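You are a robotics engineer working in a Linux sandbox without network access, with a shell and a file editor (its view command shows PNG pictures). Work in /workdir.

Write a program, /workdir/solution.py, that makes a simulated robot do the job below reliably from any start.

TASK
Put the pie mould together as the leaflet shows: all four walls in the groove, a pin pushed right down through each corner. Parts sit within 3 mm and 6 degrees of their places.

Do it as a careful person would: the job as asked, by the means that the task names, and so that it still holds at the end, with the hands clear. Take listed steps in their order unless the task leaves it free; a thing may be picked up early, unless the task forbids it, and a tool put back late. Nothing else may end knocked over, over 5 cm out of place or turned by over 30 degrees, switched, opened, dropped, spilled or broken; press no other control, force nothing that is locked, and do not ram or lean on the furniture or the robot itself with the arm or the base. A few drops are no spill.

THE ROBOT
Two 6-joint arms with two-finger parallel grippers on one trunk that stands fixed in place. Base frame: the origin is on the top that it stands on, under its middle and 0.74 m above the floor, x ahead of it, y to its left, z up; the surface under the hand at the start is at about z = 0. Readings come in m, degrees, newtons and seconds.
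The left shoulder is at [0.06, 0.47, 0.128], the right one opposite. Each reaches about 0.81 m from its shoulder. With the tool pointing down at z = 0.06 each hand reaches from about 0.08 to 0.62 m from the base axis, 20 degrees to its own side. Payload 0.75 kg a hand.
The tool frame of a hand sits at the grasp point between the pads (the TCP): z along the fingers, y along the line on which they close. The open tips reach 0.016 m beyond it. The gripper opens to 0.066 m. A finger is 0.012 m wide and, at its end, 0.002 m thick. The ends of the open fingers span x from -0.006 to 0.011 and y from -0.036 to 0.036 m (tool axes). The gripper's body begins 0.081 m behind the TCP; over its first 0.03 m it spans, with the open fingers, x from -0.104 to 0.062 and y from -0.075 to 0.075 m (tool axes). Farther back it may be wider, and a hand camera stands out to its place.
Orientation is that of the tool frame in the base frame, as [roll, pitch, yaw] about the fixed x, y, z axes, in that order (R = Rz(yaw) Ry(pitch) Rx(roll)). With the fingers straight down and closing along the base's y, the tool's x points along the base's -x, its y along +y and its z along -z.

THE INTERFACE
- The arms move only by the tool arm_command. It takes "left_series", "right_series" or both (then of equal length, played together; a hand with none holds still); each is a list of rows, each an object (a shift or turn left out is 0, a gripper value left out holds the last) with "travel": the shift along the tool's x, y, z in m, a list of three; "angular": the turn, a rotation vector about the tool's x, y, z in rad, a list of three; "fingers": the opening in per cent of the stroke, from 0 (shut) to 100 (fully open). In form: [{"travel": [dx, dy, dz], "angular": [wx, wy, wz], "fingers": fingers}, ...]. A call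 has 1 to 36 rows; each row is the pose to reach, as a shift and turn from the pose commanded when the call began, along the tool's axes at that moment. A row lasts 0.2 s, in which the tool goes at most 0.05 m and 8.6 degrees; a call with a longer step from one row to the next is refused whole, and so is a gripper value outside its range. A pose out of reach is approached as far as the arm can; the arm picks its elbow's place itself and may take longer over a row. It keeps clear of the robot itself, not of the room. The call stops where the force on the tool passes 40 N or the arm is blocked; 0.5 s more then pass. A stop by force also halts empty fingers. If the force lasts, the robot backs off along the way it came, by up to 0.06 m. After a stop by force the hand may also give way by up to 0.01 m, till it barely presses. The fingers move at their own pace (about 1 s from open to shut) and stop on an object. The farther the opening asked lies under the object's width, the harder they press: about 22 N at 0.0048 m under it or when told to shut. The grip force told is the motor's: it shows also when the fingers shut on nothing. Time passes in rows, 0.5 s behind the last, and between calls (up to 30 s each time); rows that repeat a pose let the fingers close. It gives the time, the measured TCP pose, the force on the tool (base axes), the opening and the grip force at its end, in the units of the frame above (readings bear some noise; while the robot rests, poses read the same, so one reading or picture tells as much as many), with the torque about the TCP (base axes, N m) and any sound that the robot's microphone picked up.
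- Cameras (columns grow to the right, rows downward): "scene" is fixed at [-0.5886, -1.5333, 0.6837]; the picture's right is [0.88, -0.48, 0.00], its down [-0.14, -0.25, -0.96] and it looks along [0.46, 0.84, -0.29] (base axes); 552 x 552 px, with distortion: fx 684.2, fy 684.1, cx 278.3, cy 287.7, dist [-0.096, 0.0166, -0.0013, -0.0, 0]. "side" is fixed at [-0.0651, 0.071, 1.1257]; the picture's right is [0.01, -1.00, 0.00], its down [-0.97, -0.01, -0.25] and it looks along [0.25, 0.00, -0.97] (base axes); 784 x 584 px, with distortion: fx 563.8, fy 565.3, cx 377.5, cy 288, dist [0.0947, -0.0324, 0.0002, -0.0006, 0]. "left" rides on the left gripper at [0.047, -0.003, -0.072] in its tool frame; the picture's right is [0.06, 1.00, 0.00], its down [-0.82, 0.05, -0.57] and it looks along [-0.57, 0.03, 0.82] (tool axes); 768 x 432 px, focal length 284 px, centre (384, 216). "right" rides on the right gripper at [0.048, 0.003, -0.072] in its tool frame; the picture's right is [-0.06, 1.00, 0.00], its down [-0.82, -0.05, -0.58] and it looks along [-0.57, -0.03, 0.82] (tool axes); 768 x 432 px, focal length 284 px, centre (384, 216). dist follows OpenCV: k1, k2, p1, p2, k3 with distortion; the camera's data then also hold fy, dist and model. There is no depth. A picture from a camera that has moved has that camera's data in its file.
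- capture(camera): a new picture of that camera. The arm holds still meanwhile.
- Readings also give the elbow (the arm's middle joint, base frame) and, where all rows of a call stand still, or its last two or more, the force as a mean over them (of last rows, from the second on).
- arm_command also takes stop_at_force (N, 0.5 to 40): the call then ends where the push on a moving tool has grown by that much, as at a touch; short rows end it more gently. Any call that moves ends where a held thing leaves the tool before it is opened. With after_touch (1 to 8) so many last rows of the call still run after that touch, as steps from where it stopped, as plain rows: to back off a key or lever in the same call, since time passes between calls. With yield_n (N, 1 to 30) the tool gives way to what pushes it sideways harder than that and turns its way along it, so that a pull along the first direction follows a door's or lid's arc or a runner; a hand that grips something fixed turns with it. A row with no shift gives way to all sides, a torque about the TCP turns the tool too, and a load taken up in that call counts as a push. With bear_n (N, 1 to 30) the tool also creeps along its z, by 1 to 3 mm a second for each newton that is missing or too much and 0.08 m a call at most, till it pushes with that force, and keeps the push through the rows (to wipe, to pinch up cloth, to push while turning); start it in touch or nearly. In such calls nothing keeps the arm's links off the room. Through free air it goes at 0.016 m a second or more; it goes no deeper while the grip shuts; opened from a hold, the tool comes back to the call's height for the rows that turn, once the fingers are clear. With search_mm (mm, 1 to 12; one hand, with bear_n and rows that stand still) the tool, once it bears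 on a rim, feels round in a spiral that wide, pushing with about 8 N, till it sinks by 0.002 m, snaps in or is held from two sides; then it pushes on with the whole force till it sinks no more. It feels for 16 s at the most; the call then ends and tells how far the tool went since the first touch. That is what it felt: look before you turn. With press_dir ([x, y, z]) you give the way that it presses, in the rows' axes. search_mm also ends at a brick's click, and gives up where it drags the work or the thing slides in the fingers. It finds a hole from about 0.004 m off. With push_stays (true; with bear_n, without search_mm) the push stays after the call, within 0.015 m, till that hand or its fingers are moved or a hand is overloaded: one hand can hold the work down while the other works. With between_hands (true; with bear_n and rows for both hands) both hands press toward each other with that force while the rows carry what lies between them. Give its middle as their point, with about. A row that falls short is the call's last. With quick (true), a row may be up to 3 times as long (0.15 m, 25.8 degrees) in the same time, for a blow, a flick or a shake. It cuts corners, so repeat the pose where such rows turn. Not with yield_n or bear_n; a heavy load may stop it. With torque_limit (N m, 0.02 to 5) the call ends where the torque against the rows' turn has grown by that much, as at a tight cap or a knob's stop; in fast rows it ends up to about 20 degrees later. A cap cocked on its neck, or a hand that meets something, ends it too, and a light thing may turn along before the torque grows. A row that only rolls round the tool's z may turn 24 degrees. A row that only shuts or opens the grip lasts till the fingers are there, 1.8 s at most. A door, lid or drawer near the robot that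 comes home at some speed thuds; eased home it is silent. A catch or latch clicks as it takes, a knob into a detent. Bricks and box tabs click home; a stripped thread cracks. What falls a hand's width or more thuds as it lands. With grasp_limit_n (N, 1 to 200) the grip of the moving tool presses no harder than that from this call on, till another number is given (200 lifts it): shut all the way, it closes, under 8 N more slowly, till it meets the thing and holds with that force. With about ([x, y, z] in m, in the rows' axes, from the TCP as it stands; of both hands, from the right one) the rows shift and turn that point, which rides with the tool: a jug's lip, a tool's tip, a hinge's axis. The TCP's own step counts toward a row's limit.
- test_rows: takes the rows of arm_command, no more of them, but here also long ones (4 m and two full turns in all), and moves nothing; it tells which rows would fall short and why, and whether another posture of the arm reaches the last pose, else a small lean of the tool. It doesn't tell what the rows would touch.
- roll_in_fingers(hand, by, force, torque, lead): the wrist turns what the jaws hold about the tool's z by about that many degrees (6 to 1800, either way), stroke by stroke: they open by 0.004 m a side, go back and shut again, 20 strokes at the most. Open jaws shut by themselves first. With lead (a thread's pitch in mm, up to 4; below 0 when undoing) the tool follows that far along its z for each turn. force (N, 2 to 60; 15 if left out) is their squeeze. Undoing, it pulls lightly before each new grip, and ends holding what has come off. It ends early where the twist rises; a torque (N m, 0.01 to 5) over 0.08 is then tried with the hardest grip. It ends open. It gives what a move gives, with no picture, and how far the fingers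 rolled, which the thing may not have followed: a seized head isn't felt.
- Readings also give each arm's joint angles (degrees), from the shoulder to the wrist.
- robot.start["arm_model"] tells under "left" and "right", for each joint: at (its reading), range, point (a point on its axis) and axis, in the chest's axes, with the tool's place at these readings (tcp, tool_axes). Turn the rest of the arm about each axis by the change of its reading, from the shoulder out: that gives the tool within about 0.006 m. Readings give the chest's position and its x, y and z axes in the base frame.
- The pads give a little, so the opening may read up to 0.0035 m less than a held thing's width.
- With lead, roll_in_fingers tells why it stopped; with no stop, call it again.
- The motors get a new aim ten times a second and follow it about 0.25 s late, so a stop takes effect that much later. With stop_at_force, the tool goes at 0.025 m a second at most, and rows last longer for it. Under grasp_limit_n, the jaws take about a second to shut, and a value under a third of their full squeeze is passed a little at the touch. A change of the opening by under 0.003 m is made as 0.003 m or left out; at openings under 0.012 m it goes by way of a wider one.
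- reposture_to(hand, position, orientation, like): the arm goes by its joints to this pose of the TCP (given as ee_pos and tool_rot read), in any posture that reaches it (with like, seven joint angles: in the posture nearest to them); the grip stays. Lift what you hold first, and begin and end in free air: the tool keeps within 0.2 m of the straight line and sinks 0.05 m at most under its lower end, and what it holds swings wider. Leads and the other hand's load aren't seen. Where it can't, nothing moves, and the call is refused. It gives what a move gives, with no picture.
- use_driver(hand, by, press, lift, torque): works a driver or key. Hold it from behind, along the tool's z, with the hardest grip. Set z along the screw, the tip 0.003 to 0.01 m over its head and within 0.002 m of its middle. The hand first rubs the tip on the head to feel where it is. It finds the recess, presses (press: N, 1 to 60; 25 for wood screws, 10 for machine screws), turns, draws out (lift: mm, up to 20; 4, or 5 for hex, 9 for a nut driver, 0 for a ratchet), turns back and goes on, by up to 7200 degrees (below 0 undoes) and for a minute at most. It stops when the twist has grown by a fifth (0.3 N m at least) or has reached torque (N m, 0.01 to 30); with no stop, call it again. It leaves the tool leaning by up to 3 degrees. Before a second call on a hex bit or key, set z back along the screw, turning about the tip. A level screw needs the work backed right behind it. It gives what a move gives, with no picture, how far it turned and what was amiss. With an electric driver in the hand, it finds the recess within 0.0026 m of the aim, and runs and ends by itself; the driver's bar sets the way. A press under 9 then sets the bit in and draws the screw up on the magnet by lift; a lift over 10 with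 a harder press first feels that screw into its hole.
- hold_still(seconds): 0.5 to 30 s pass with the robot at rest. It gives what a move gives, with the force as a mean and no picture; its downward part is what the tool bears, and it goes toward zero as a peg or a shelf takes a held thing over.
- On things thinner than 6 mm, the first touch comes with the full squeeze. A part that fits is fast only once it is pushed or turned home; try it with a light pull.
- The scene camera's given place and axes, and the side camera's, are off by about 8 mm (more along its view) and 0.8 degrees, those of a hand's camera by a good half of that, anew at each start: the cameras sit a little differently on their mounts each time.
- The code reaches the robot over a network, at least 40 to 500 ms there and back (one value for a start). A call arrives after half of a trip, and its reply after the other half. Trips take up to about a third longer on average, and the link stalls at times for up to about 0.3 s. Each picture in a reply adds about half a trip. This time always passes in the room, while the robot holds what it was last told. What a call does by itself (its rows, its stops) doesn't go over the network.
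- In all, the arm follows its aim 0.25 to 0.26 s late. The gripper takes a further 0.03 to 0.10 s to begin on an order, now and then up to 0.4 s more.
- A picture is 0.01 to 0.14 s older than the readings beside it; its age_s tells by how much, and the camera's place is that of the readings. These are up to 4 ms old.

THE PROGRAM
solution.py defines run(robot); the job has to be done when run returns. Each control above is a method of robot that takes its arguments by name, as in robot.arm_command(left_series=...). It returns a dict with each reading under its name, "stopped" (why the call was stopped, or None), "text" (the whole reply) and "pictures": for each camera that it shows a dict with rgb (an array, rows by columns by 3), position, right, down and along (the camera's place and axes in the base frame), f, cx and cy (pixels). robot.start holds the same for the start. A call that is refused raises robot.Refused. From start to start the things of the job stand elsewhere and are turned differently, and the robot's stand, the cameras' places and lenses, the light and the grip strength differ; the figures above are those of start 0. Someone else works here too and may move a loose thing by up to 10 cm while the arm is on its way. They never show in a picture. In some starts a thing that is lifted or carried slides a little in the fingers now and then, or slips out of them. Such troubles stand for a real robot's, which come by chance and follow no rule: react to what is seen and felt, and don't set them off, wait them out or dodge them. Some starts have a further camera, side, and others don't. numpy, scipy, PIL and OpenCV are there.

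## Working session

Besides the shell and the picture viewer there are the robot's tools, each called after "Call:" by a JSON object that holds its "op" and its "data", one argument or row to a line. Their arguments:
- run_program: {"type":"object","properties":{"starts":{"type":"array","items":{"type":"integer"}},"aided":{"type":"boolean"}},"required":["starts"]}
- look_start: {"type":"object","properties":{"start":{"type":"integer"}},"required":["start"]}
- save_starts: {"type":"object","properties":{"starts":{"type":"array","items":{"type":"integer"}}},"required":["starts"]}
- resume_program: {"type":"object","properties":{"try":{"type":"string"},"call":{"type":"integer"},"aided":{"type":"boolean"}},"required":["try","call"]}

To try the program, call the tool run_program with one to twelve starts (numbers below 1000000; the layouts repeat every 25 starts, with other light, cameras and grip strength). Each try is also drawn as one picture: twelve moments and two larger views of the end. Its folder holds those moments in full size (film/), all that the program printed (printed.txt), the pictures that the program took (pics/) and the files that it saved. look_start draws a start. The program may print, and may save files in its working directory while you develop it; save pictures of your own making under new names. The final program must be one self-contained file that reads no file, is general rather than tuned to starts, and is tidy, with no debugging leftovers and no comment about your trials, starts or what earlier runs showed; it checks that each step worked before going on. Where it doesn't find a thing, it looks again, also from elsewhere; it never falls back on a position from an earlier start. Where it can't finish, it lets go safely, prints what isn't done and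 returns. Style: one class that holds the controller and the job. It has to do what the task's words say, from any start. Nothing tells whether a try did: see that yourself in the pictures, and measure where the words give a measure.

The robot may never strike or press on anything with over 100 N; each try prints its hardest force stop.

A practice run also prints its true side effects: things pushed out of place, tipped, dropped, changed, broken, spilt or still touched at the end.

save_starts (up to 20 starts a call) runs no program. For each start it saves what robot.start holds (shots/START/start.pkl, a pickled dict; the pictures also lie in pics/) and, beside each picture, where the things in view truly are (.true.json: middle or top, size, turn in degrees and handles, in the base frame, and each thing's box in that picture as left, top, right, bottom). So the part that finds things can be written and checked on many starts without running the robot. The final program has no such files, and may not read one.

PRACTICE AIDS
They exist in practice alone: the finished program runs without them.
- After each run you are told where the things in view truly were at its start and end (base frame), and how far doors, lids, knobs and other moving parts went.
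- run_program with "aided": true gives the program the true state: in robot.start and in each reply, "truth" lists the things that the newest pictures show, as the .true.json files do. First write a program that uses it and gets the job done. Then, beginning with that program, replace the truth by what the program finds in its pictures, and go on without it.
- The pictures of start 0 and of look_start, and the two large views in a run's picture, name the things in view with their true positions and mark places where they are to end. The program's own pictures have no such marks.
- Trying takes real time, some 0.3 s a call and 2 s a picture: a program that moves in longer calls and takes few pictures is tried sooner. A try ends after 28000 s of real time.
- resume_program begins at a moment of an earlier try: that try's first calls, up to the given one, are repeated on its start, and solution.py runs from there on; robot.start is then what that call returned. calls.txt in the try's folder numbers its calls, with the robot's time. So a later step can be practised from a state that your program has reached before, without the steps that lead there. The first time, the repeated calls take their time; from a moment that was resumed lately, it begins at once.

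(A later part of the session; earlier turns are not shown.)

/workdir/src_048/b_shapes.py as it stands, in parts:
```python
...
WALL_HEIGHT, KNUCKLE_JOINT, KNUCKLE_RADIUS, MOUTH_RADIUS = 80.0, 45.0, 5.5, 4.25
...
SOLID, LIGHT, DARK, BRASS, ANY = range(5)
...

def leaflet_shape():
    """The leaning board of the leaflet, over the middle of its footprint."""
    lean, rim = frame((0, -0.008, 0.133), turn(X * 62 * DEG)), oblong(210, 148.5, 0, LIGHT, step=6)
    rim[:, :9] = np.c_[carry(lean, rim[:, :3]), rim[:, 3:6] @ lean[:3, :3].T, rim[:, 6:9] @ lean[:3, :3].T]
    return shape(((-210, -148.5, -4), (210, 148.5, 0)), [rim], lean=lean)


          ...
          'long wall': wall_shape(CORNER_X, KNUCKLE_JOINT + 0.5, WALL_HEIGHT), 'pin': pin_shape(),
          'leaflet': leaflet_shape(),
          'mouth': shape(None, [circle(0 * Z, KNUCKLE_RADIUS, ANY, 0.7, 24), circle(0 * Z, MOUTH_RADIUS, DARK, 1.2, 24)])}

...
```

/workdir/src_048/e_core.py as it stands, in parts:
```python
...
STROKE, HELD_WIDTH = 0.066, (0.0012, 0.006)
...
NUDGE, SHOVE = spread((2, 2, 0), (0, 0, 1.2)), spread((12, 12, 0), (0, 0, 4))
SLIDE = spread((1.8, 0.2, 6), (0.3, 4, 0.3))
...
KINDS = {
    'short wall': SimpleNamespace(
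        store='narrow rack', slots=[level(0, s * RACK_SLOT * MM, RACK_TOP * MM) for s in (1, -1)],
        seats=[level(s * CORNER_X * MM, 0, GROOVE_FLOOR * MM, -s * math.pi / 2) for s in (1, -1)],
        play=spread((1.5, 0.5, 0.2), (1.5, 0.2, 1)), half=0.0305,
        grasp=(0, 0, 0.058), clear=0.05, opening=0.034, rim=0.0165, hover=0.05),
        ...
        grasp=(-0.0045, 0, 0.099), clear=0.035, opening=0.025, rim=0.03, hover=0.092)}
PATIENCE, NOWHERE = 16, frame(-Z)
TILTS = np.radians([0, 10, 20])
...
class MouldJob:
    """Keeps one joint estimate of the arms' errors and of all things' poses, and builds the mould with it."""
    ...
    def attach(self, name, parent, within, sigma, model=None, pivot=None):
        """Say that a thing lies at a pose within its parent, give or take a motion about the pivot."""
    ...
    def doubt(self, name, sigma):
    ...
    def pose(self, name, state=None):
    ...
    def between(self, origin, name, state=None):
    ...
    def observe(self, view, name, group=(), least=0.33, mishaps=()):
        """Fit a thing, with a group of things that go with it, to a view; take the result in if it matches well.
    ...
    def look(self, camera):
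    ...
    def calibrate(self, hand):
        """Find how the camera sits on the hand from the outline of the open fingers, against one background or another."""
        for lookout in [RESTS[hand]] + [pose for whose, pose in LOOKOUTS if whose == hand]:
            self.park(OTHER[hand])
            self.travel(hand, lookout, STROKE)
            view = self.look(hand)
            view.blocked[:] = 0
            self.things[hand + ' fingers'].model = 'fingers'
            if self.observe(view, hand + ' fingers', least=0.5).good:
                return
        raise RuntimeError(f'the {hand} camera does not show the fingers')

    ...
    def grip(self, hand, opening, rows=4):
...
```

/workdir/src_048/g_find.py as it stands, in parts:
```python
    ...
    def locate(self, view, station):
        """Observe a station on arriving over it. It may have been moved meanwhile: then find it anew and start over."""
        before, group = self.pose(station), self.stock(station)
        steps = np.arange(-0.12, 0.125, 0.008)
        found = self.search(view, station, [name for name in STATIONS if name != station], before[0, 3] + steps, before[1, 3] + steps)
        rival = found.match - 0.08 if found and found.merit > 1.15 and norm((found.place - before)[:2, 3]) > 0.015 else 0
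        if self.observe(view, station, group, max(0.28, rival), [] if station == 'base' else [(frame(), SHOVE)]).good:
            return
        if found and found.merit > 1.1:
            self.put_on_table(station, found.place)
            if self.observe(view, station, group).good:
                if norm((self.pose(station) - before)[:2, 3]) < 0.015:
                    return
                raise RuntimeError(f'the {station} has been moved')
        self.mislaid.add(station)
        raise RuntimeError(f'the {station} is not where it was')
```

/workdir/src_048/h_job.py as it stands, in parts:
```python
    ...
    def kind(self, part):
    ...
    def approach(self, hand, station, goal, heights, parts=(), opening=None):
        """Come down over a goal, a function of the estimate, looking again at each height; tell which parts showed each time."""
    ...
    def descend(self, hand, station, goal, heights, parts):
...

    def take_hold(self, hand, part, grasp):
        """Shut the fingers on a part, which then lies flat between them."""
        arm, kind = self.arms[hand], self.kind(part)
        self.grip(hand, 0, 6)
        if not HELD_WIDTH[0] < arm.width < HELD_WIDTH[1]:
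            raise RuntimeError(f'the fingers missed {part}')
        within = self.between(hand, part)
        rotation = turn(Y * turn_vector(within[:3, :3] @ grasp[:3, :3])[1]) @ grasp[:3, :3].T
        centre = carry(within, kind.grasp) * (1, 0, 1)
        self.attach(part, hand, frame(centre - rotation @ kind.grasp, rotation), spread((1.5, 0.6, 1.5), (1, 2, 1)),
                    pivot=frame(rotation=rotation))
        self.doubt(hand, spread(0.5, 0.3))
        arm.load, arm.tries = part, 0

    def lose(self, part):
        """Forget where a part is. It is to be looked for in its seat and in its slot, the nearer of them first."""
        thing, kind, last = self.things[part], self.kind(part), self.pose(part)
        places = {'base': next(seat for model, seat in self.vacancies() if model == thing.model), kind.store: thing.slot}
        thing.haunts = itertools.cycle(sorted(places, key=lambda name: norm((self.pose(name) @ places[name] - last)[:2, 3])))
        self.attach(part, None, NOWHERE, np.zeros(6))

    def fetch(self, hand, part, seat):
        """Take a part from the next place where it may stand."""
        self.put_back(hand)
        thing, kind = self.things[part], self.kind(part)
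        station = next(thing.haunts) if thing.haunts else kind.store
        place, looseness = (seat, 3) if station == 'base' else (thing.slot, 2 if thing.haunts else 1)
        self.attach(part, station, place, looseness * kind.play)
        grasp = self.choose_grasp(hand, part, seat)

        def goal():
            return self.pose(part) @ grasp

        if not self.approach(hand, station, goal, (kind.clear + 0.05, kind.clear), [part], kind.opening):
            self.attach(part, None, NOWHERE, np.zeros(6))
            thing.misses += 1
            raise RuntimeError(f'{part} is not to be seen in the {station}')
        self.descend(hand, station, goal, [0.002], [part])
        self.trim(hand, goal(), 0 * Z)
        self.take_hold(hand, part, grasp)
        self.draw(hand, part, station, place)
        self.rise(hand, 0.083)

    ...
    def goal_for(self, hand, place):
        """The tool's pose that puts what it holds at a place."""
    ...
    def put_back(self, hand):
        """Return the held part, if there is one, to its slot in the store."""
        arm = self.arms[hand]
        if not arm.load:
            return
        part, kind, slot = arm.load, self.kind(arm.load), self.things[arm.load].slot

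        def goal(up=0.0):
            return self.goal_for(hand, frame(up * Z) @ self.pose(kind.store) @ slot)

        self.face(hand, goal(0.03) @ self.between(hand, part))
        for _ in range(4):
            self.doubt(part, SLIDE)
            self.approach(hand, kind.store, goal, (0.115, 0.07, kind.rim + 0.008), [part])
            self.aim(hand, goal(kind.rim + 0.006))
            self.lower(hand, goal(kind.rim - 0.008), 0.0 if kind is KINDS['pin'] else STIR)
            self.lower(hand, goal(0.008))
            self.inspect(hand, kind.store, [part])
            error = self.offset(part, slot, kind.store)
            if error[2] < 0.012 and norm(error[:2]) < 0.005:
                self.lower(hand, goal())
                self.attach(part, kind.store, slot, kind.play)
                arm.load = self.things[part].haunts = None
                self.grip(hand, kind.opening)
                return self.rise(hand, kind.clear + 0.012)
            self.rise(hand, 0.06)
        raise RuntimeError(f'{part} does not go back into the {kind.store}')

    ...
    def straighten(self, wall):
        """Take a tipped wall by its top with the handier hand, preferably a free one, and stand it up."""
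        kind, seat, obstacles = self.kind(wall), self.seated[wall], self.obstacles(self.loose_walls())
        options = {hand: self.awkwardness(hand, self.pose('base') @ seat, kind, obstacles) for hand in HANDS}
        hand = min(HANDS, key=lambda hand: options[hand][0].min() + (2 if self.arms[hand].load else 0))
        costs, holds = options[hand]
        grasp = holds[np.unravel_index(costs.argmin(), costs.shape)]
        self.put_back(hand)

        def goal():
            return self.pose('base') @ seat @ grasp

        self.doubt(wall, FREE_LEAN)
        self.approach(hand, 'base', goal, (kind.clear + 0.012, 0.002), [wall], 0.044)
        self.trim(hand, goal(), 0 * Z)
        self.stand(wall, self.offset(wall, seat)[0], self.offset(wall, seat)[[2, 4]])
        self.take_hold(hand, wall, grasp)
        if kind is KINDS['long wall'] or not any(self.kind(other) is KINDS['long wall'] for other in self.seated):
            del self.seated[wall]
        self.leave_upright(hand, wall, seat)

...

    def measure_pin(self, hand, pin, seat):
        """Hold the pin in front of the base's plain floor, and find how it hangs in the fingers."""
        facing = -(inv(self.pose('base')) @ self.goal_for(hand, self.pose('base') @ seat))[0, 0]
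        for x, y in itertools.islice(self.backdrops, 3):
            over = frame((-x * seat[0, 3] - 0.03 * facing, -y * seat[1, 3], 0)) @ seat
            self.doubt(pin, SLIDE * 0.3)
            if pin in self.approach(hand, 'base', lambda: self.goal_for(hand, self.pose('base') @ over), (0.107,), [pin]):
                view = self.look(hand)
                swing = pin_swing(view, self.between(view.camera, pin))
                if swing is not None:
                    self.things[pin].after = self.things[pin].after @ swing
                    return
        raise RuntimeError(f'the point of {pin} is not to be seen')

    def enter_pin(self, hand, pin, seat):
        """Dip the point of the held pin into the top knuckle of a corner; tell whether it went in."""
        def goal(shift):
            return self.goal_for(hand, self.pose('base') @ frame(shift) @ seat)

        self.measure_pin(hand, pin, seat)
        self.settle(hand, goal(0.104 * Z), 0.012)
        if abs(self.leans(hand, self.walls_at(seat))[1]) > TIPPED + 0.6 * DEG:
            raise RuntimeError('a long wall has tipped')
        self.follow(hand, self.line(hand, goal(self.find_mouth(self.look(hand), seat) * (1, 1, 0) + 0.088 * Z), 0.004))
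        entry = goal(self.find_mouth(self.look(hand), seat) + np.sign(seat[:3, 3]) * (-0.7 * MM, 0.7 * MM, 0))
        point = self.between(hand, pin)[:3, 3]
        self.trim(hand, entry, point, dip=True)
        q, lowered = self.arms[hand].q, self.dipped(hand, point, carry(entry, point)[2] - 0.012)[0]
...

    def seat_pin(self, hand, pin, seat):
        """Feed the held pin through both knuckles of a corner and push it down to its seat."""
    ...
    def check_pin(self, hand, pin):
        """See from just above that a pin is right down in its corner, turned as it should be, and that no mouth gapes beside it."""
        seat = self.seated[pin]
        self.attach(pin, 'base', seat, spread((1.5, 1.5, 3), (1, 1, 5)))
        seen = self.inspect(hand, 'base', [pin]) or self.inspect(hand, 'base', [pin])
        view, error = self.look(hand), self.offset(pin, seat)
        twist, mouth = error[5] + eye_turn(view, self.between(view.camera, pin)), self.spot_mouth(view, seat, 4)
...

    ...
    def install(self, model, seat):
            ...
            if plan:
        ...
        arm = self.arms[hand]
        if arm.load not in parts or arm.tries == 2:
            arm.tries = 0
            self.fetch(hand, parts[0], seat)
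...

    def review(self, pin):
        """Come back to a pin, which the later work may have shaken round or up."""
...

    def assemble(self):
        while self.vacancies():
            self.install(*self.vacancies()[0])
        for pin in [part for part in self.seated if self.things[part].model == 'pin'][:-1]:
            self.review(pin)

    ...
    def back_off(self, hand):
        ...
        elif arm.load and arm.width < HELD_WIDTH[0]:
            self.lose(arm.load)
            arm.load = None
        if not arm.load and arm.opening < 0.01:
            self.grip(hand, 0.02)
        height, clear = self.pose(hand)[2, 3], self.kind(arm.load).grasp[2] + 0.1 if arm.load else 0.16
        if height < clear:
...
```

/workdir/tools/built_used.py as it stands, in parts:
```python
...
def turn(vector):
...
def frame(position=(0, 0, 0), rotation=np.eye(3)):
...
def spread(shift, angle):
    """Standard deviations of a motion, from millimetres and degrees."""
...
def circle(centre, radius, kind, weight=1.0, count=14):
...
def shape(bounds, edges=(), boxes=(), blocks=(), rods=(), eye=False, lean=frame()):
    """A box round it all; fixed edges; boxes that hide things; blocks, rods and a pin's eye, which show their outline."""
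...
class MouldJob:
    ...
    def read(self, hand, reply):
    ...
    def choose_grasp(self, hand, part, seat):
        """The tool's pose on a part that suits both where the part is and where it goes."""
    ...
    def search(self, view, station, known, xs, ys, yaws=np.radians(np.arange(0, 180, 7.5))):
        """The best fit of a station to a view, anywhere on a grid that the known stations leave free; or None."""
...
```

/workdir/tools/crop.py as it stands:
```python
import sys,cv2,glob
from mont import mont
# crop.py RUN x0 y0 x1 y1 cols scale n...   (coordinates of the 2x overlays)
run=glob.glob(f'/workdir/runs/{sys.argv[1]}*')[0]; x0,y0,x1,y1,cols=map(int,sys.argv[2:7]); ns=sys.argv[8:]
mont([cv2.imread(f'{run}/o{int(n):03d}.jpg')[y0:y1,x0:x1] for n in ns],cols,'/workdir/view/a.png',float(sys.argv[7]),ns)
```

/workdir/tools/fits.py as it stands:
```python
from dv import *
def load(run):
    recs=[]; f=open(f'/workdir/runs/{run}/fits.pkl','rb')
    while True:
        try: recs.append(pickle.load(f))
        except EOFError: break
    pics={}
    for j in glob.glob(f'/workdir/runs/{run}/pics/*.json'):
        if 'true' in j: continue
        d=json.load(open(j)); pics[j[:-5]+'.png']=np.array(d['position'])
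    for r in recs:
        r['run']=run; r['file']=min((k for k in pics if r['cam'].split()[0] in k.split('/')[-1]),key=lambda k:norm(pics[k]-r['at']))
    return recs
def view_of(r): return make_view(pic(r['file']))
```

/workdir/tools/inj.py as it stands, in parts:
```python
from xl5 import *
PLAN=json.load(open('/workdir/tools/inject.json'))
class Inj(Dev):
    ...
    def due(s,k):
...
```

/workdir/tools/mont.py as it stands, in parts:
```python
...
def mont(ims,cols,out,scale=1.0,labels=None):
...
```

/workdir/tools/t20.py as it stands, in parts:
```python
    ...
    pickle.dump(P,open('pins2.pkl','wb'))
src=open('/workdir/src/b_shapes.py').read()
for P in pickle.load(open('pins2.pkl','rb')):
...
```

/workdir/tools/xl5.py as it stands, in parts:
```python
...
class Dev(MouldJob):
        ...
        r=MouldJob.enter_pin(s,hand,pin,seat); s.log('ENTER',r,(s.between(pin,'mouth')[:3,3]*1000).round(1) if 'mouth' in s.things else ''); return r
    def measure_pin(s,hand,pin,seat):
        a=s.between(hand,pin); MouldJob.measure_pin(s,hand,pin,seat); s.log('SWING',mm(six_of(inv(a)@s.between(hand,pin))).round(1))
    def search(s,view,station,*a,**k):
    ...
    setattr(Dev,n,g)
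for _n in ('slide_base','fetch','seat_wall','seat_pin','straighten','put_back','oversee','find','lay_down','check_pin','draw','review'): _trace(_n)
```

```bash
cd /workdir/tools && python crop.py 050_start146 660 60 880 420 6 1.0 96 98 99 100 102 103 && cp ../view/a.png ../view/b.png && python - <<'E'
import cv2
from mont import mont
r='/workdir/runs/050_start136'
import glob
mont([cv2.imread(f'{r}/o{n:03d}.jpg') for n in (142,)]+[cv2.imread(sorted(glob.glob(r+'/film/*'))[-1])],2,'/workdir/view/c.png',.45,['142','end']) if 0 else cv2.imwrite('/workdir/view/c.png',cv2.resize(cv2.imread(f'{r}/o142.jpg'),None,fx=.5,fy=.5,interpolation=cv2.INTER_AREA))
E
grep -A3 "check_pin right pin 3" ../runs/050_start136/log.txt | head -4 | cut -c1-100
```

```text
>> check_pin right pin 3 #403
  o117 r base m 0.29 n 10 |x| 0.3 d [ 0.2  0.4 -0.   0.1 -0.   0.2] BAD
  o117 r pin 3 m 0.44 n 52 |x| 1.0 d [-0.6 -0.4 -1.5 -0.6 -0.3 -2.6] 
REL pin 3 [-0.3 -0.  -1.4 -0.4 -0.2 -2.4]
```

View /workdir/view/b.png

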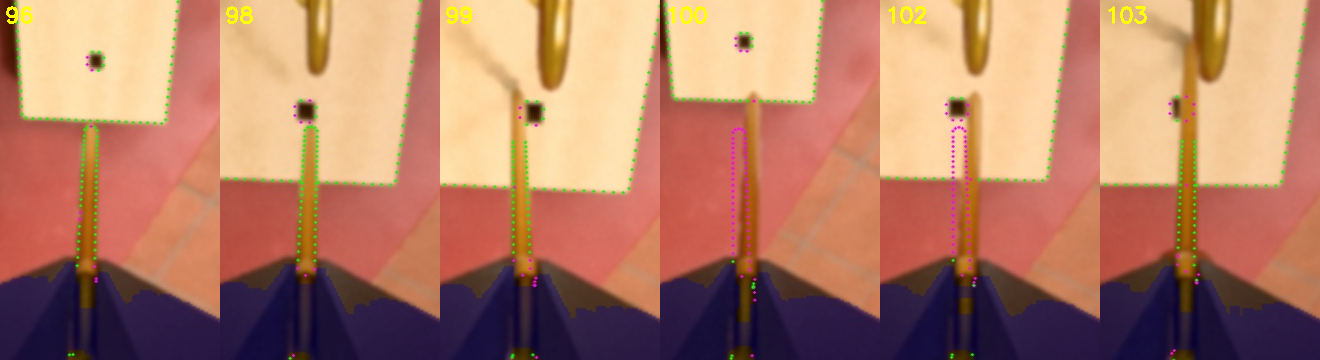

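View /workdir/view/c.png

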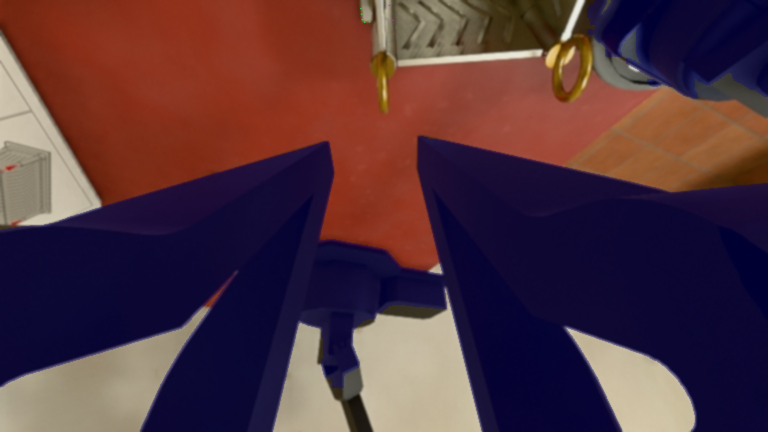

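```bash
cd /workdir && python - <<'E'
import glob,re,os,collections
low=collections.defaultdict(list)
for d in sorted(glob.glob('runs/0[345]*')):
    if int(d[5:8])<36 or not os.path.exists(d+'/log.txt'): continue
    L=open(d+'/log.txt').read().split('\n'); step=''; k=0
    for i,l in enumerate(L):
        if l.startswith('>>'): step=l[3:].split()[0]
        if 'is not where it was' in l and k<3 and 'start112' not in d:
            k+=1; o=[x for x in L[i-5:i] if re.match(r'  o\d',x) or 'search' in x]
            print(d[5:],step,l[11:26],'|',' |'.join(x[1:48] for x in o[-2:]))
        if l.startswith('  search') and step!='find' and re.match(r'  o\d',L[i+1]):
            m=re.search(r'(base|rack|block) m ([\d.]+) n (\d+)',L[i+1])
            if m: low[step,m[1]].append(int(m[3]))
import numpy as np
for k,v in low.items(): print(k,len(v),np.percentile(v,[0,2,10,50]))
E
```

```text
036_start77 seat_wall the base is not |  search l base None | o60 l base m 0.25 n 33 |x| 1.0 d [-0.  -2.3 -0
038_start89 straighten the base is not |  search l base None | o60 l base m 0.22 n 56 |x| 0.5 d [-0.7 -0.  -0
039_start92 straighten the base is not |  search l base None | o87 l base m 0.19 n 56 |x| 0.2 d [ 0.2 -0.1  0
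039_start93 slide_base the base is not |  search l base None | o7 l base m 0.03 n 120 |x| 0.6 d [-0.  -0.9  0
042_start116 seat_wall the base is not |  search r base None | o51 r base m 0.22 n 60 |x| 0.5 d [-0.  -0.6  0
042_start116 seat_wall the base is not |  search r base None | o100 r base m 0.19 n 33 |x| 0.1 d [ 0.1 -0.1  
042_start116 seat_wall the base is not |  search r base None | o106 r base m 0.25 n 37 |x| 0.7 d [-0.7 -0.2 -
047_start132 seat_wall the base is not |  search r base None | o56 r base m 0.27 n 52 |x| 0.1 d [-0.  -0.1 -0
047_start132 straighten the base is not |  search r base None | o80 r base m 0.21 n 121 |x| 0.4 d [ 0.3 -1.1  
050_start136 review the base is not |  search r base None | o142 r base m 0.55 n 7 |x| 0.6 d [-1.5  1.2  0
050_start136 review the base is not |  search r base None | o151 r base m 0.62 n 6 |x| 0.7 d [-1.7  1.5  0
050_start136 review the base is not |  search r base None | o160 r base m 0.53 n 7 |x| 0.8 d [-2.2  1.4  0
('slide_base', 'base') 121 [102.  119.4 145.  163. ]
('fetch', 'rack') 262 [157.   180.88 235.1  296.  ]
('seat_wall', 'base') 272 [ 31.    35.84  53.   136.5 ]
('oversee', 'base') 466 [ 79.  117.3 120.  135.5]
('straighten', 'base') 202 [ 21.    52.08  73.1  136.5 ]
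('fetch', 'block') 246 [ 32.   43.2  69.5 105. ]
('seat_pin', 'base') 258 [29.   32.28 47.   88.  ]
('fetch', 'base') 28 [ 27.   27.   29.4 164. ]
('put_back', 'block') 26 [55.  59.5 67.  93.5]
('check_pin', 'base') 31 [11. 17. 27. 71.]
('put_back', 'rack') 4 [83.  83.3 84.5 88. ]
('draw', 'block') 3 [44.   45.64 52.2  85.  ]
('review', 'base') 81 [ 6.  6.  6. 48.]
```

```bash
cd /workdir/tools && cat > t_m2.py <<'E'
from fits import *
R=[]
for d in sorted(glob.glob('/workdir/runs/0[45]*')):
    run=d.split('/')[-1]
    if int(run[:3]) in (42,46,47,50) and os.path.exists(d+'/fits.pkl'):
        for r in load(run):
            if r['name']=='mouth' and (int(run[:3])==50 or r['n']%2==0): R.append(r)
V=[view_of(r) for r in R]; pos=np.array([r['step']=='seat_pin' for r in R]); blur=np.array([r['run'][-3:] in('144','146') for r in R]); print(len(R),pos.sum())
base=None
for name,(ro,wo,ri,wi) in dict(now=(5.5,.7,4.25,1.2),a=(5.6,.7,4.0,1.2),b=(5.7,.7,3.8,1.2),c=(5.5,.7,3.9,1.2)).items():
    SHAPES['mouth']=shape(None, [circle(0 * Z, ro, ANY, wo, 24), circle(0 * Z, ri, DARK, wi, 24)])
    F=[fit(v,r['pose'],r['members'],r['others'],r['cover']) for r,v in zip(R,V)]
    for v in V: v.maps=v.maps
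    m=np.array([f.match for f in F]); p=np.array([(inv(r['pose'])@f.pose)[:2,3]*1000 for r,f in zip(R,F)])
    if base is None: base=p
    print(name,'pos',np.percentile(m[pos&~blur],[0,2,10,50]),'blur',np.percentile(m[pos&blur],[0,10,50]),'neg',np.percentile(m[~pos],[50,90,100]),'neg far',np.sort(m[~pos&(norm(p,axis=1)>4)])[-3:],'shift',np.percentile(norm(p-base,axis=1)[pos],[50,95,100]))
E
python t_m2.py
```

```text
bash: 13163 Killed                     python t_m2.py
```

```bash
cd /workdir/tools && cat > t_m2.py <<'E'
from fits import *
R=[]
for d in sorted(glob.glob('/workdir/runs/0[45]*')):
    run=d.split('/')[-1]
    if int(run[:3]) in (42,46,47,50) and os.path.exists(d+'/fits.pkl'):
        for r in load(run):
            if r['name']=='mouth' and (int(run[:3])==50 or r['n']%2==0): R.append(r)
pos=np.array([r['step']=='seat_pin' for r in R]); blur=np.array([r['run'][-3:] in('144','146') for r in R]); print(len(R),pos.sum())
VAR=dict(now=(5.5,.7,4.25,1.2),a=(5.6,.7,4.0,1.2),b=(5.7,.7,3.8,1.2),c=(5.5,.7,3.9,1.2)); F={k:[] for k in VAR}
for r in R:
    v=view_of(r)
    for name,(ro,wo,ri,wi) in VAR.items():
        SHAPES['mouth']=shape(None, [circle(0 * Z, ro, ANY, wo, 24), circle(0 * Z, ri, DARK, wi, 24)])
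        F[name].append(fit(v,r['pose'],r['members'],r['others'],r['cover']))
base=None
for name in VAR:
    m=np.array([f.match for f in F[name]]); p=np.array([(inv(r['pose'])@f.pose)[:2,3]*1000 for r,f in zip(R,F[name])])
    if base is None: base=p
    print(name,'pos',np.percentile(m[pos&~blur],[0,2,10,50]),'blur',np.percentile(m[pos&blur],[0,10,50]),'neg',np.percentile(m[~pos],[50,90,100]),'neg far',np.sort(m[~pos&(norm(p,axis=1)>4)])[-3:],'shift',np.percentile(norm(p-base,axis=1)[pos],[50,95,100]))
E
python t_m2.py
```

```text
306 180
now pos [0.29 0.44 0.51 0.65] blur [0.36 0.37 0.42] neg [0.33 0.46 0.55] neg far [0.17] shift [0. 0. 0.]
a pos [0.29 0.57 0.61 0.69] blur [0.47 0.48 0.57] neg [0.33 0.45 0.5 ] neg far [0.23 0.26 0.39] shift [0.2  0.38 0.47]
b pos [0.28 0.5  0.55 0.65] blur [0.52 0.56 0.64] neg [0.34 0.41 0.48] neg far [0.22 0.29] shift [0.33 0.54 0.65]
c pos [0.29 0.54 0.58 0.66] blur [0.45 0.49 0.59] neg [0.34 0.46 0.52] neg far [] shift [0.31 0.46 0.61]
```

```bash
cd /workdir && python - <<'E'
import sys; sys.path.insert(0,'/workdir/tools'); from sub import sub
sub('src/b_shapes.py',('''          'leaflet': leaflet_shape(),
          'mouth': shape(None, [circle(0 * Z, KNUCKLE_RADIUS, ANY, 0.7, 24), circle(0 * Z, MOUTH_RADIUS, DARK, 1.2, 24)])}''',
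'''          'leaflet': leaflet_shape(), 'mouth': mouth_shape()}'''),
('''def leaflet_shape():''','''def mouth_shape():
    """The top of a knuckle; blur makes its thin bright rim look a little broader than it is."""
    return shape(None, [circle(0 * Z, KNUCKLE_RADIUS + 0.15, ANY, 0.7, 24), circle(0 * Z, MOUTH_RADIUS - 0.3, DARK, 1.2, 24)])


def leaflet_shape():'''))
sub('src/e_core.py',('PATIENCE, NOWHERE = 16,','PATIENCE, NOWHERE = 22,'))
sub('src/g_find.py',('''        if self.observe(view, station, group, max(0.28, rival), [] if station == 'base' else [(frame(), SHOVE)]).good:
            return
''','''        result = self.observe(view, station, group, max(0.28, rival), [] if station == 'base' else [(frame(), SHOVE)])
        if result.good or result.seen < 12 and not rival:
            return
'''))
sub('src/h_job.py',
(('''    def take_hold(self, hand, part, grasp):''','''    def lose(self, part):'''),'''    def take_hold(self, hand, part):
        """Shut the fingers on a part."""
        arm = self.arms[hand]
        self.grip(hand, 0, 6)
        if not HELD_WIDTH[0] < arm.width < HELD_WIDTH[1]:
            raise RuntimeError(f'the fingers missed {part}')
        arm.load, arm.tries = part, 0
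        self.align_load(hand)
        self.doubt(hand, spread(0.5, 0.3))
        arm.hold = self.between(hand, part)

    def align_load(self, hand):
        """Enter the held part as lying flat between the fingers, which it does while nothing presses on it."""
        part = self.arms[hand].load
        within = self.between(hand, part)
        rotation = turn(np.cross(within[:3, 1], Y) * np.sign(within[1, 1])) @ within[:3, :3]
        self.attach(part, hand, frame(-rotation @ (inv(within)[:3, 3] * (1, 0, 1)), rotation), spread((1.5, 0.6, 1.5), (1, 2, 1)),
                    pivot=frame(rotation=rotation))

'''),
('''        self.take_hold(hand, part, grasp)''','''        self.take_hold(hand, part)'''),
('''        self.take_hold(hand, wall, grasp)''','''        self.take_hold(hand, wall)'''),
('''            self.doubt(part, SLIDE)
            self.approach(hand, kind.store, goal, (0.115, 0.07, kind.rim + 0.008), [part])
''','''            self.align_load(hand)
            if kind is KINDS['pin']:
                self.measure_pin(hand, kind.store, [frame((0, y, z)) @ slot for z in (0.085, 0.06) for y in (0.017, -0.017)])
                self.descend(hand, kind.store, goal, (0.06, kind.rim + 0.008), [])
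            else:
                self.doubt(part, SLIDE)
                self.approach(hand, kind.store, goal, (0.115, 0.07, kind.rim + 0.008), [part])
'''),
(('''    def measure_pin(self, hand, pin, seat):''','''                view = self.look(hand)
                swing'''),'''    def measure_pin(self, hand, station, places):
        """Hold the pin at one place after another over plain parts of a station, till it shows how it hangs in the fingers."""
        pin = self.arms[hand].load
        for place in places:
            self.doubt(pin, SLIDE * 0.3)
            if pin in self.approach(hand, station, lambda: self.goal_for(hand, self.pose(station) @ place), (0,), [pin]):
'''),
('''        self.measure_pin(hand, pin, seat)
''','''        facing = -(inv(self.pose('base')) @ goal(0 * Z))[0, 0]
        self.measure_pin(hand, 'base', (frame((-x * seat[0, 3] - 0.03 * facing, -y * seat[1, 3], 0.107)) @ seat
                                        for x, y in itertools.islice(self.backdrops, 3)))
'''),
('''        seat = self.seated[pin]
        self.attach(pin, 'base', seat, spread''','''        seat = self.seated[pin]
        lookout = self.choose_grasp(hand, pin, seat) @ frame(0.025 * X)
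        self.approach(hand, 'base', lambda: self.pose('base') @ seat @ lookout, (0.06, 0.04), opening=0.04)
        self.attach(pin, 'base', seat, spread'''),
(('''    def review(self, pin):''','''    def assemble(self):'''),''),
('''    def assemble(self):
''','''    def assemble(self):
        """Fill all seats, and come back to the earlier pins, which the later work may have shaken round or up."""
'''),
('''            self.review(pin)''','''            self.check_pin(self.hands['pin'], pin)'''),
('''        if arm.load not in parts or arm.tries == 2:
''','''        if arm.load not in parts or arm.tries >= (2 if self.slippage(hand) > 0.008 else 5):
'''),
('''    def lose(self, part):''','''    def slippage(self, hand):
        """How far the foot of the held part has moved against the fingers since they took it."""
        return norm((self.between(hand, self.arms[hand].load) - self.arms[hand].hold)[:3, 3])

    def lose(self, part):'''),
('''            self.lose(arm.load)
            arm.load = None
        if not arm.load and''','''            self.lose(arm.load)
            arm.load = None
        elif arm.load:
            self.align_load(hand)
        if not arm.load and'''))
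sub('tools/xl5.py',('''    def measure_pin(s,hand,pin,seat):
        a=s.between(hand,pin); MouldJob.measure_pin(s,hand,pin,seat);''','''    def measure_pin(s,hand,*b):
        pin=s.arms[hand].load; a=s.between(hand,pin); MouldJob.measure_pin(s,hand,*b);'''),(""",'draw','review')""",""",'draw')"""))
open('tools/inj.py','a').write('''    def seat_pin(s,hand,pin,seat):
        if s.due('back '+pin): s.put_back(hand); return
        Dev.seat_pin(s,hand,pin,seat)
''')
import json
json.dump({k:['back pin 1','back pin 2','back pin 3','back pin 4'] for k in ('144','146','136')},open('tools/inject.json','w'))
E
sed -n '/def measure_pin/,/def enter_pin/p' src/h_job.py; grep -n "seat_pin left pin 1\|fetch left pin 1" runs/050_start146/log.txt | head -3
```

```text
    def measure_pin(self, hand, station, places):
        """Hold the pin at one place after another over plain parts of a station, till it shows how it hangs in the fingers."""
        pin = self.arms[hand].load
        for place in places:
            self.doubt(pin, SLIDE * 0.3)
            if pin in self.approach(hand, station, lambda: self.goal_for(hand, self.pose(station) @ place), (0,), [pin]):
                view = self.look(hand)
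                swing = pin_swing(view, self.between(view.camera, pin))
                if swing is not None:
                    self.things[pin].after = self.things[pin].after @ swing
                    return
        raise RuntimeError(f'the point of {pin} is not to be seen')

    def enter_pin(self, hand, pin, seat):
455:>> fetch left pin 1 #255
475:>> seat_pin left pin 1 #267
505:>> seat_pin left pin 1 #278
```

Call:
{"op": "run_program", "data": {
  "starts": [146],
  "aided": true
}}

```text
start 146: the program ran to its end; ended at 1276 s after 734 calls; force stops 0; side effects: none; picture: runs/051_start146/film.png
truly, at the start (base frame, m): mould base middle [0.206, 0.099, 0.007], turned -3.0 degrees; short mould wall middle [0.059, 0.254, 0.052], turned 89.0 degrees; long mould wall middle [0.212, -0.24, 0.052], turned 92.0 degrees; short mould wall middle [-0.001, 0.256, 0.052], turned 89.0 degrees; long mould wall middle [0.152, -0.242, 0.052], turned 92.0 degrees; corner pin middle [0.317, 0.209, 0.058], turned 117.0 degrees; corner pin middle [0.299, 0.251, 0.058], turned 117.0 degrees; corner pin middle [0.278, 0.291, 0.058], turned 117.0 degrees; corner pin middle [0.256, 0.333, 0.058], turned 117.0 degrees; pin block middle [0.286, 0.271, 0.018], turned 117.0 degrees; wide rack middle [0.182, -0.241, 0.015], turned 92.0 degrees; narrow rack middle [0.029, 0.255, 0.015], turned 89.0 degrees
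truly, at the end (base frame, m): mould base middle [0.193, 0.071, 0.007], turned 36.0 degrees; short mould wall middle [0.119, 0.016, 0.044], turned 126.0 degrees; long mould wall middle [0.215, 0.041, 0.044], turned 37.0 degrees; short mould wall middle [0.267, 0.126, 0.044], turned 127.0 degrees; long mould wall middle [0.172, 0.101, 0.044], turned 36.0 degrees; corner pin middle [0.246, 0.156, 0.058], turned 37.0 degrees; corner pin middle [0.141, -0.013, 0.058], turned 38.0 degrees; corner pin middle [0.289, 0.097, 0.058], turned 38.0 degrees; corner pin middle [0.097, 0.046, 0.058], turned 36.0 degrees; pin block middle [0.279, 0.28, 0.018], turned 117.0 degrees; wide rack middle [0.18, -0.242, 0.015], turned 92.0 degrees; narrow rack middle [0.03, 0.255, 0.015], turned 89.0 degrees
Setback: the base is not where it was.
The mould is together.
```

```bash
cd /workdir && python tools/summ.py 051; awk '/>> put_back/{p=1} />> (fetch|oversee)/{p=0} p' runs/051_start146/log.txt | grep -v "^    f l [34] \|search\|block m" | cut -c1-105 | head -75
```

```text
146 OK 1.9/2/0 slide 2 str 9 back 4 BAD 11 mis 17 halt 0 noent 0 leant 0 0.614 [slide_base left #12: the base is not where it was #19]
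>> put_back left #353
  o89 l pin 1 m 0.48 n 75 |x| 0.6 d [ 1.9  0.1 -0.5 -0.  -1.3 -0. ] 
SWING [ 2.2  0.1 -0.5 -0.  -1.5 -0. ]
    f l 6 err [ 1.5 -0.3  0.6  0.   0.2  0.6] [-0.4 -0.2  0.9] 0.0027 z 0.172 e 99 
    f l 5 err [-1.  -1.8  0.6 -0.  -0.   0. ] [ 0.2 -0.8  1.3] 0.0027 z 0.150 e 103 
   trim [ 0.  -0.4  1.   0.2 -0.2  0.2]
    f l 9 err [-1.4 -0.3  0.2 -0.1 -0.2 -0.4] [0.5 0.2 1.7] 0.003 z 0.133 e 105 
    f l 8 err [-1.2 -0.9  0.1  0.1  0.1  0. ] [-0.2  0.1  1.6] 0.0027 z 0.119 e 107 
  o92 l pin 1 m 0.46 n 54 |x| 0.8 d [-1.6 -0.6 -0.7 -0.4  0.5  0.1] 
    f l 6 err [-1.  -0.1 -0.1 -0.   0.2 -0.2] [ 1.5 -1.4  0.5] 0.003 z 0.111 e 108 
   grip l (0.025,) 0.0248 [0.7 0.6 0.3]
    f l 8 err [-0.5  0.9 -4.7  0.4  0.3 -0.1] [ 0.2  1.7 -1.1] 0.0248 z 0.153 e 102 
>> put_back left #489
  o131 l pin 2 m 0.45 n 77 |x| 0.7 d [ 2.1  0.2 -0.2 -0.  -1.4 -0. ] 
SWING [ 2.4  0.2 -0.2 -0.  -1.5 -0. ]
    f l 6 err [-2.9  0.2 -1.8  0.4  0.5  0.2] [ 0.2 -0.7  0.6] 0.0027 z 0.168 e 110 
    f l 5 err [-0.5 -2.4  0.6 -0.2  0.1 -0. ] [1.1 0.1 0.6] 0.0027 z 0.148 e 112 
   trim [-0.   0.2  0.5  0.4  0.   0. ]
    f l 8 err [-0.5 -0.1 -0.7 -0.1  0.1  0. ] [-0.1 -0.3  1.7] 0.0027 z 0.130 e 115 
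    f l 8 err [ 0.7  0.7 -0.4 -0.2 -0.2  0. ] [-0.3 -1.   1.6] 0.0027 z 0.116 e 117 
  o134 l pin 2 m 0.40 n 60 |x| 0.7 d [-1.4 -0.4 -0.6 -0.3  0.5  0.3] 
    f l 5 err [ 0.8  0.3  0.8 -0.2 -0.2 -0.1] [ 0.9 -0.5  0.5] 0.003 z 0.110 e 117 
   grip l (0.025,) 0.025 [ 0.1 -0.8  0.8]
    f l 8 err [-1.6  1.8 -1.6  0.4  0.3  0. ] [-0.2  0.1 -1.9] 0.025 z 0.155 e 112 
>> put_back left #571
  o157 l pin 3 m 0.43 n 74 |x| 0.6 d [ 1.7 -0.2 -0.3 -0.1 -1.2 -0.1] 
SWING [ 2.  -0.2 -0.3 -0.1 -1.4 -0.1]
    f l 6 err [ 2.3  1.   1.8  0.  -0.1  0.2] [-0.6 -0.1  2.5] 0.0027 z 0.171 e 118 
    f l 5 err [ 0.6  1.1  0.3  0.1 -0.3 -0. ] [-0.5  0.5  1.2] 0.0027 z 0.147 e 121 
   trim [ 0.4 -0.6  0.7 -0.3 -0.2 -0.2]
    f l 8 err [-0.4  0.   1.2 -0.   0.2 -0.1] [0.4 0.3 1.2] 0.0027 z 0.132 e 123 
    f l 9 err [-0.2  0.4  0.7 -0.   0.1 -0.1] [0.9 0.5 0.5] 0.003 z 0.117 e 125 
  o160 l pin 3 m 0.42 n 55 |x| 0.7 d [-1.7  0.4 -0.6  0.1  0.6  0.1] 
    f l 6 err [ 0.1 -0.7  1.6 -0.2 -0.  -0.1] [ 0.2 -1.7  1.1] 0.0027 z 0.110 e 126 
   grip l (0.025,) 0.0248 [0.1 0.  0.1]
    f l 8 err [ 1.5  0.5 -1.1  0.3 -0.2  0.2] [-0.2  0.9 -2.4] 0.0248 z 0.155 e 120 
>> put_back left #657
  o182 l pin 4 m 0.43 n 75 |x| 0.5 d [-0.6 -0.1 -0.7 -0.1 -0.  -0.1] 
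SWING [-0.2 -0.1 -0.6 -0.1 -0.2 -0.1]
    f l 6 err [ 1.2  0.1  0.7  0.3 -0.3  0.5] [-0.5 -0.9  1.6] 0.0027 z 0.169 e 125 
    f l 5 err [ 1.   0.1  0.1 -0.  -0.   0.2] [ 0.4 -0.4  0.9] 0.0027 z 0.147 e 128 
   trim [-0.1  0.4  1.8  0.1  0.1  0.2]
    f l 9 err [-0.7  0.2  0.2 -0.1  0.1 -0.2] [ 0.  -1.4  1.5] 0.0027 z 0.130 e 131 
    f l 8 err [-1.2  0.2  0.1 -0.1  0.2 -0.3] [ 1.1 -0.3  0.8] 0.003 z 0.116 e 133 
  o185 l pin 4 m 0.45 n 50 |x| 0.6 d [-1.3 -0.3 -0.7 -0.2  0.4  0.1] 
    f l 6 err [ 0.2 -0.2  0.4 -0.1 -0.  -0.2] [ 0.8 -0.8  1.2] 0.0027 z 0.109 e 134 
   grip l (0.025,) 0.0248 [-0.9 -0.2  0.8]
    f l 8 err [-1.3  1.6 -0.9  0.   0.  -0.1] [-0.3 -0.5 -1.6] 0.0248 z 0.154 e 127 
```

```bash
cd /workdir && sed -i 's/for z in (0.085, 0.06) for y in/for z in (0.115, 0.07) for y in/' src/h_job.py && echo '{"136":["back pin 1","back pin 4"],"144":["back pin 2","back pin 4"],"150":["noside"],"155":["noside"]}' > tools/inject.json && python tools/build.py /tmp/s.py && python -m py_compile /tmp/s.py
```

```text
(no output)
```

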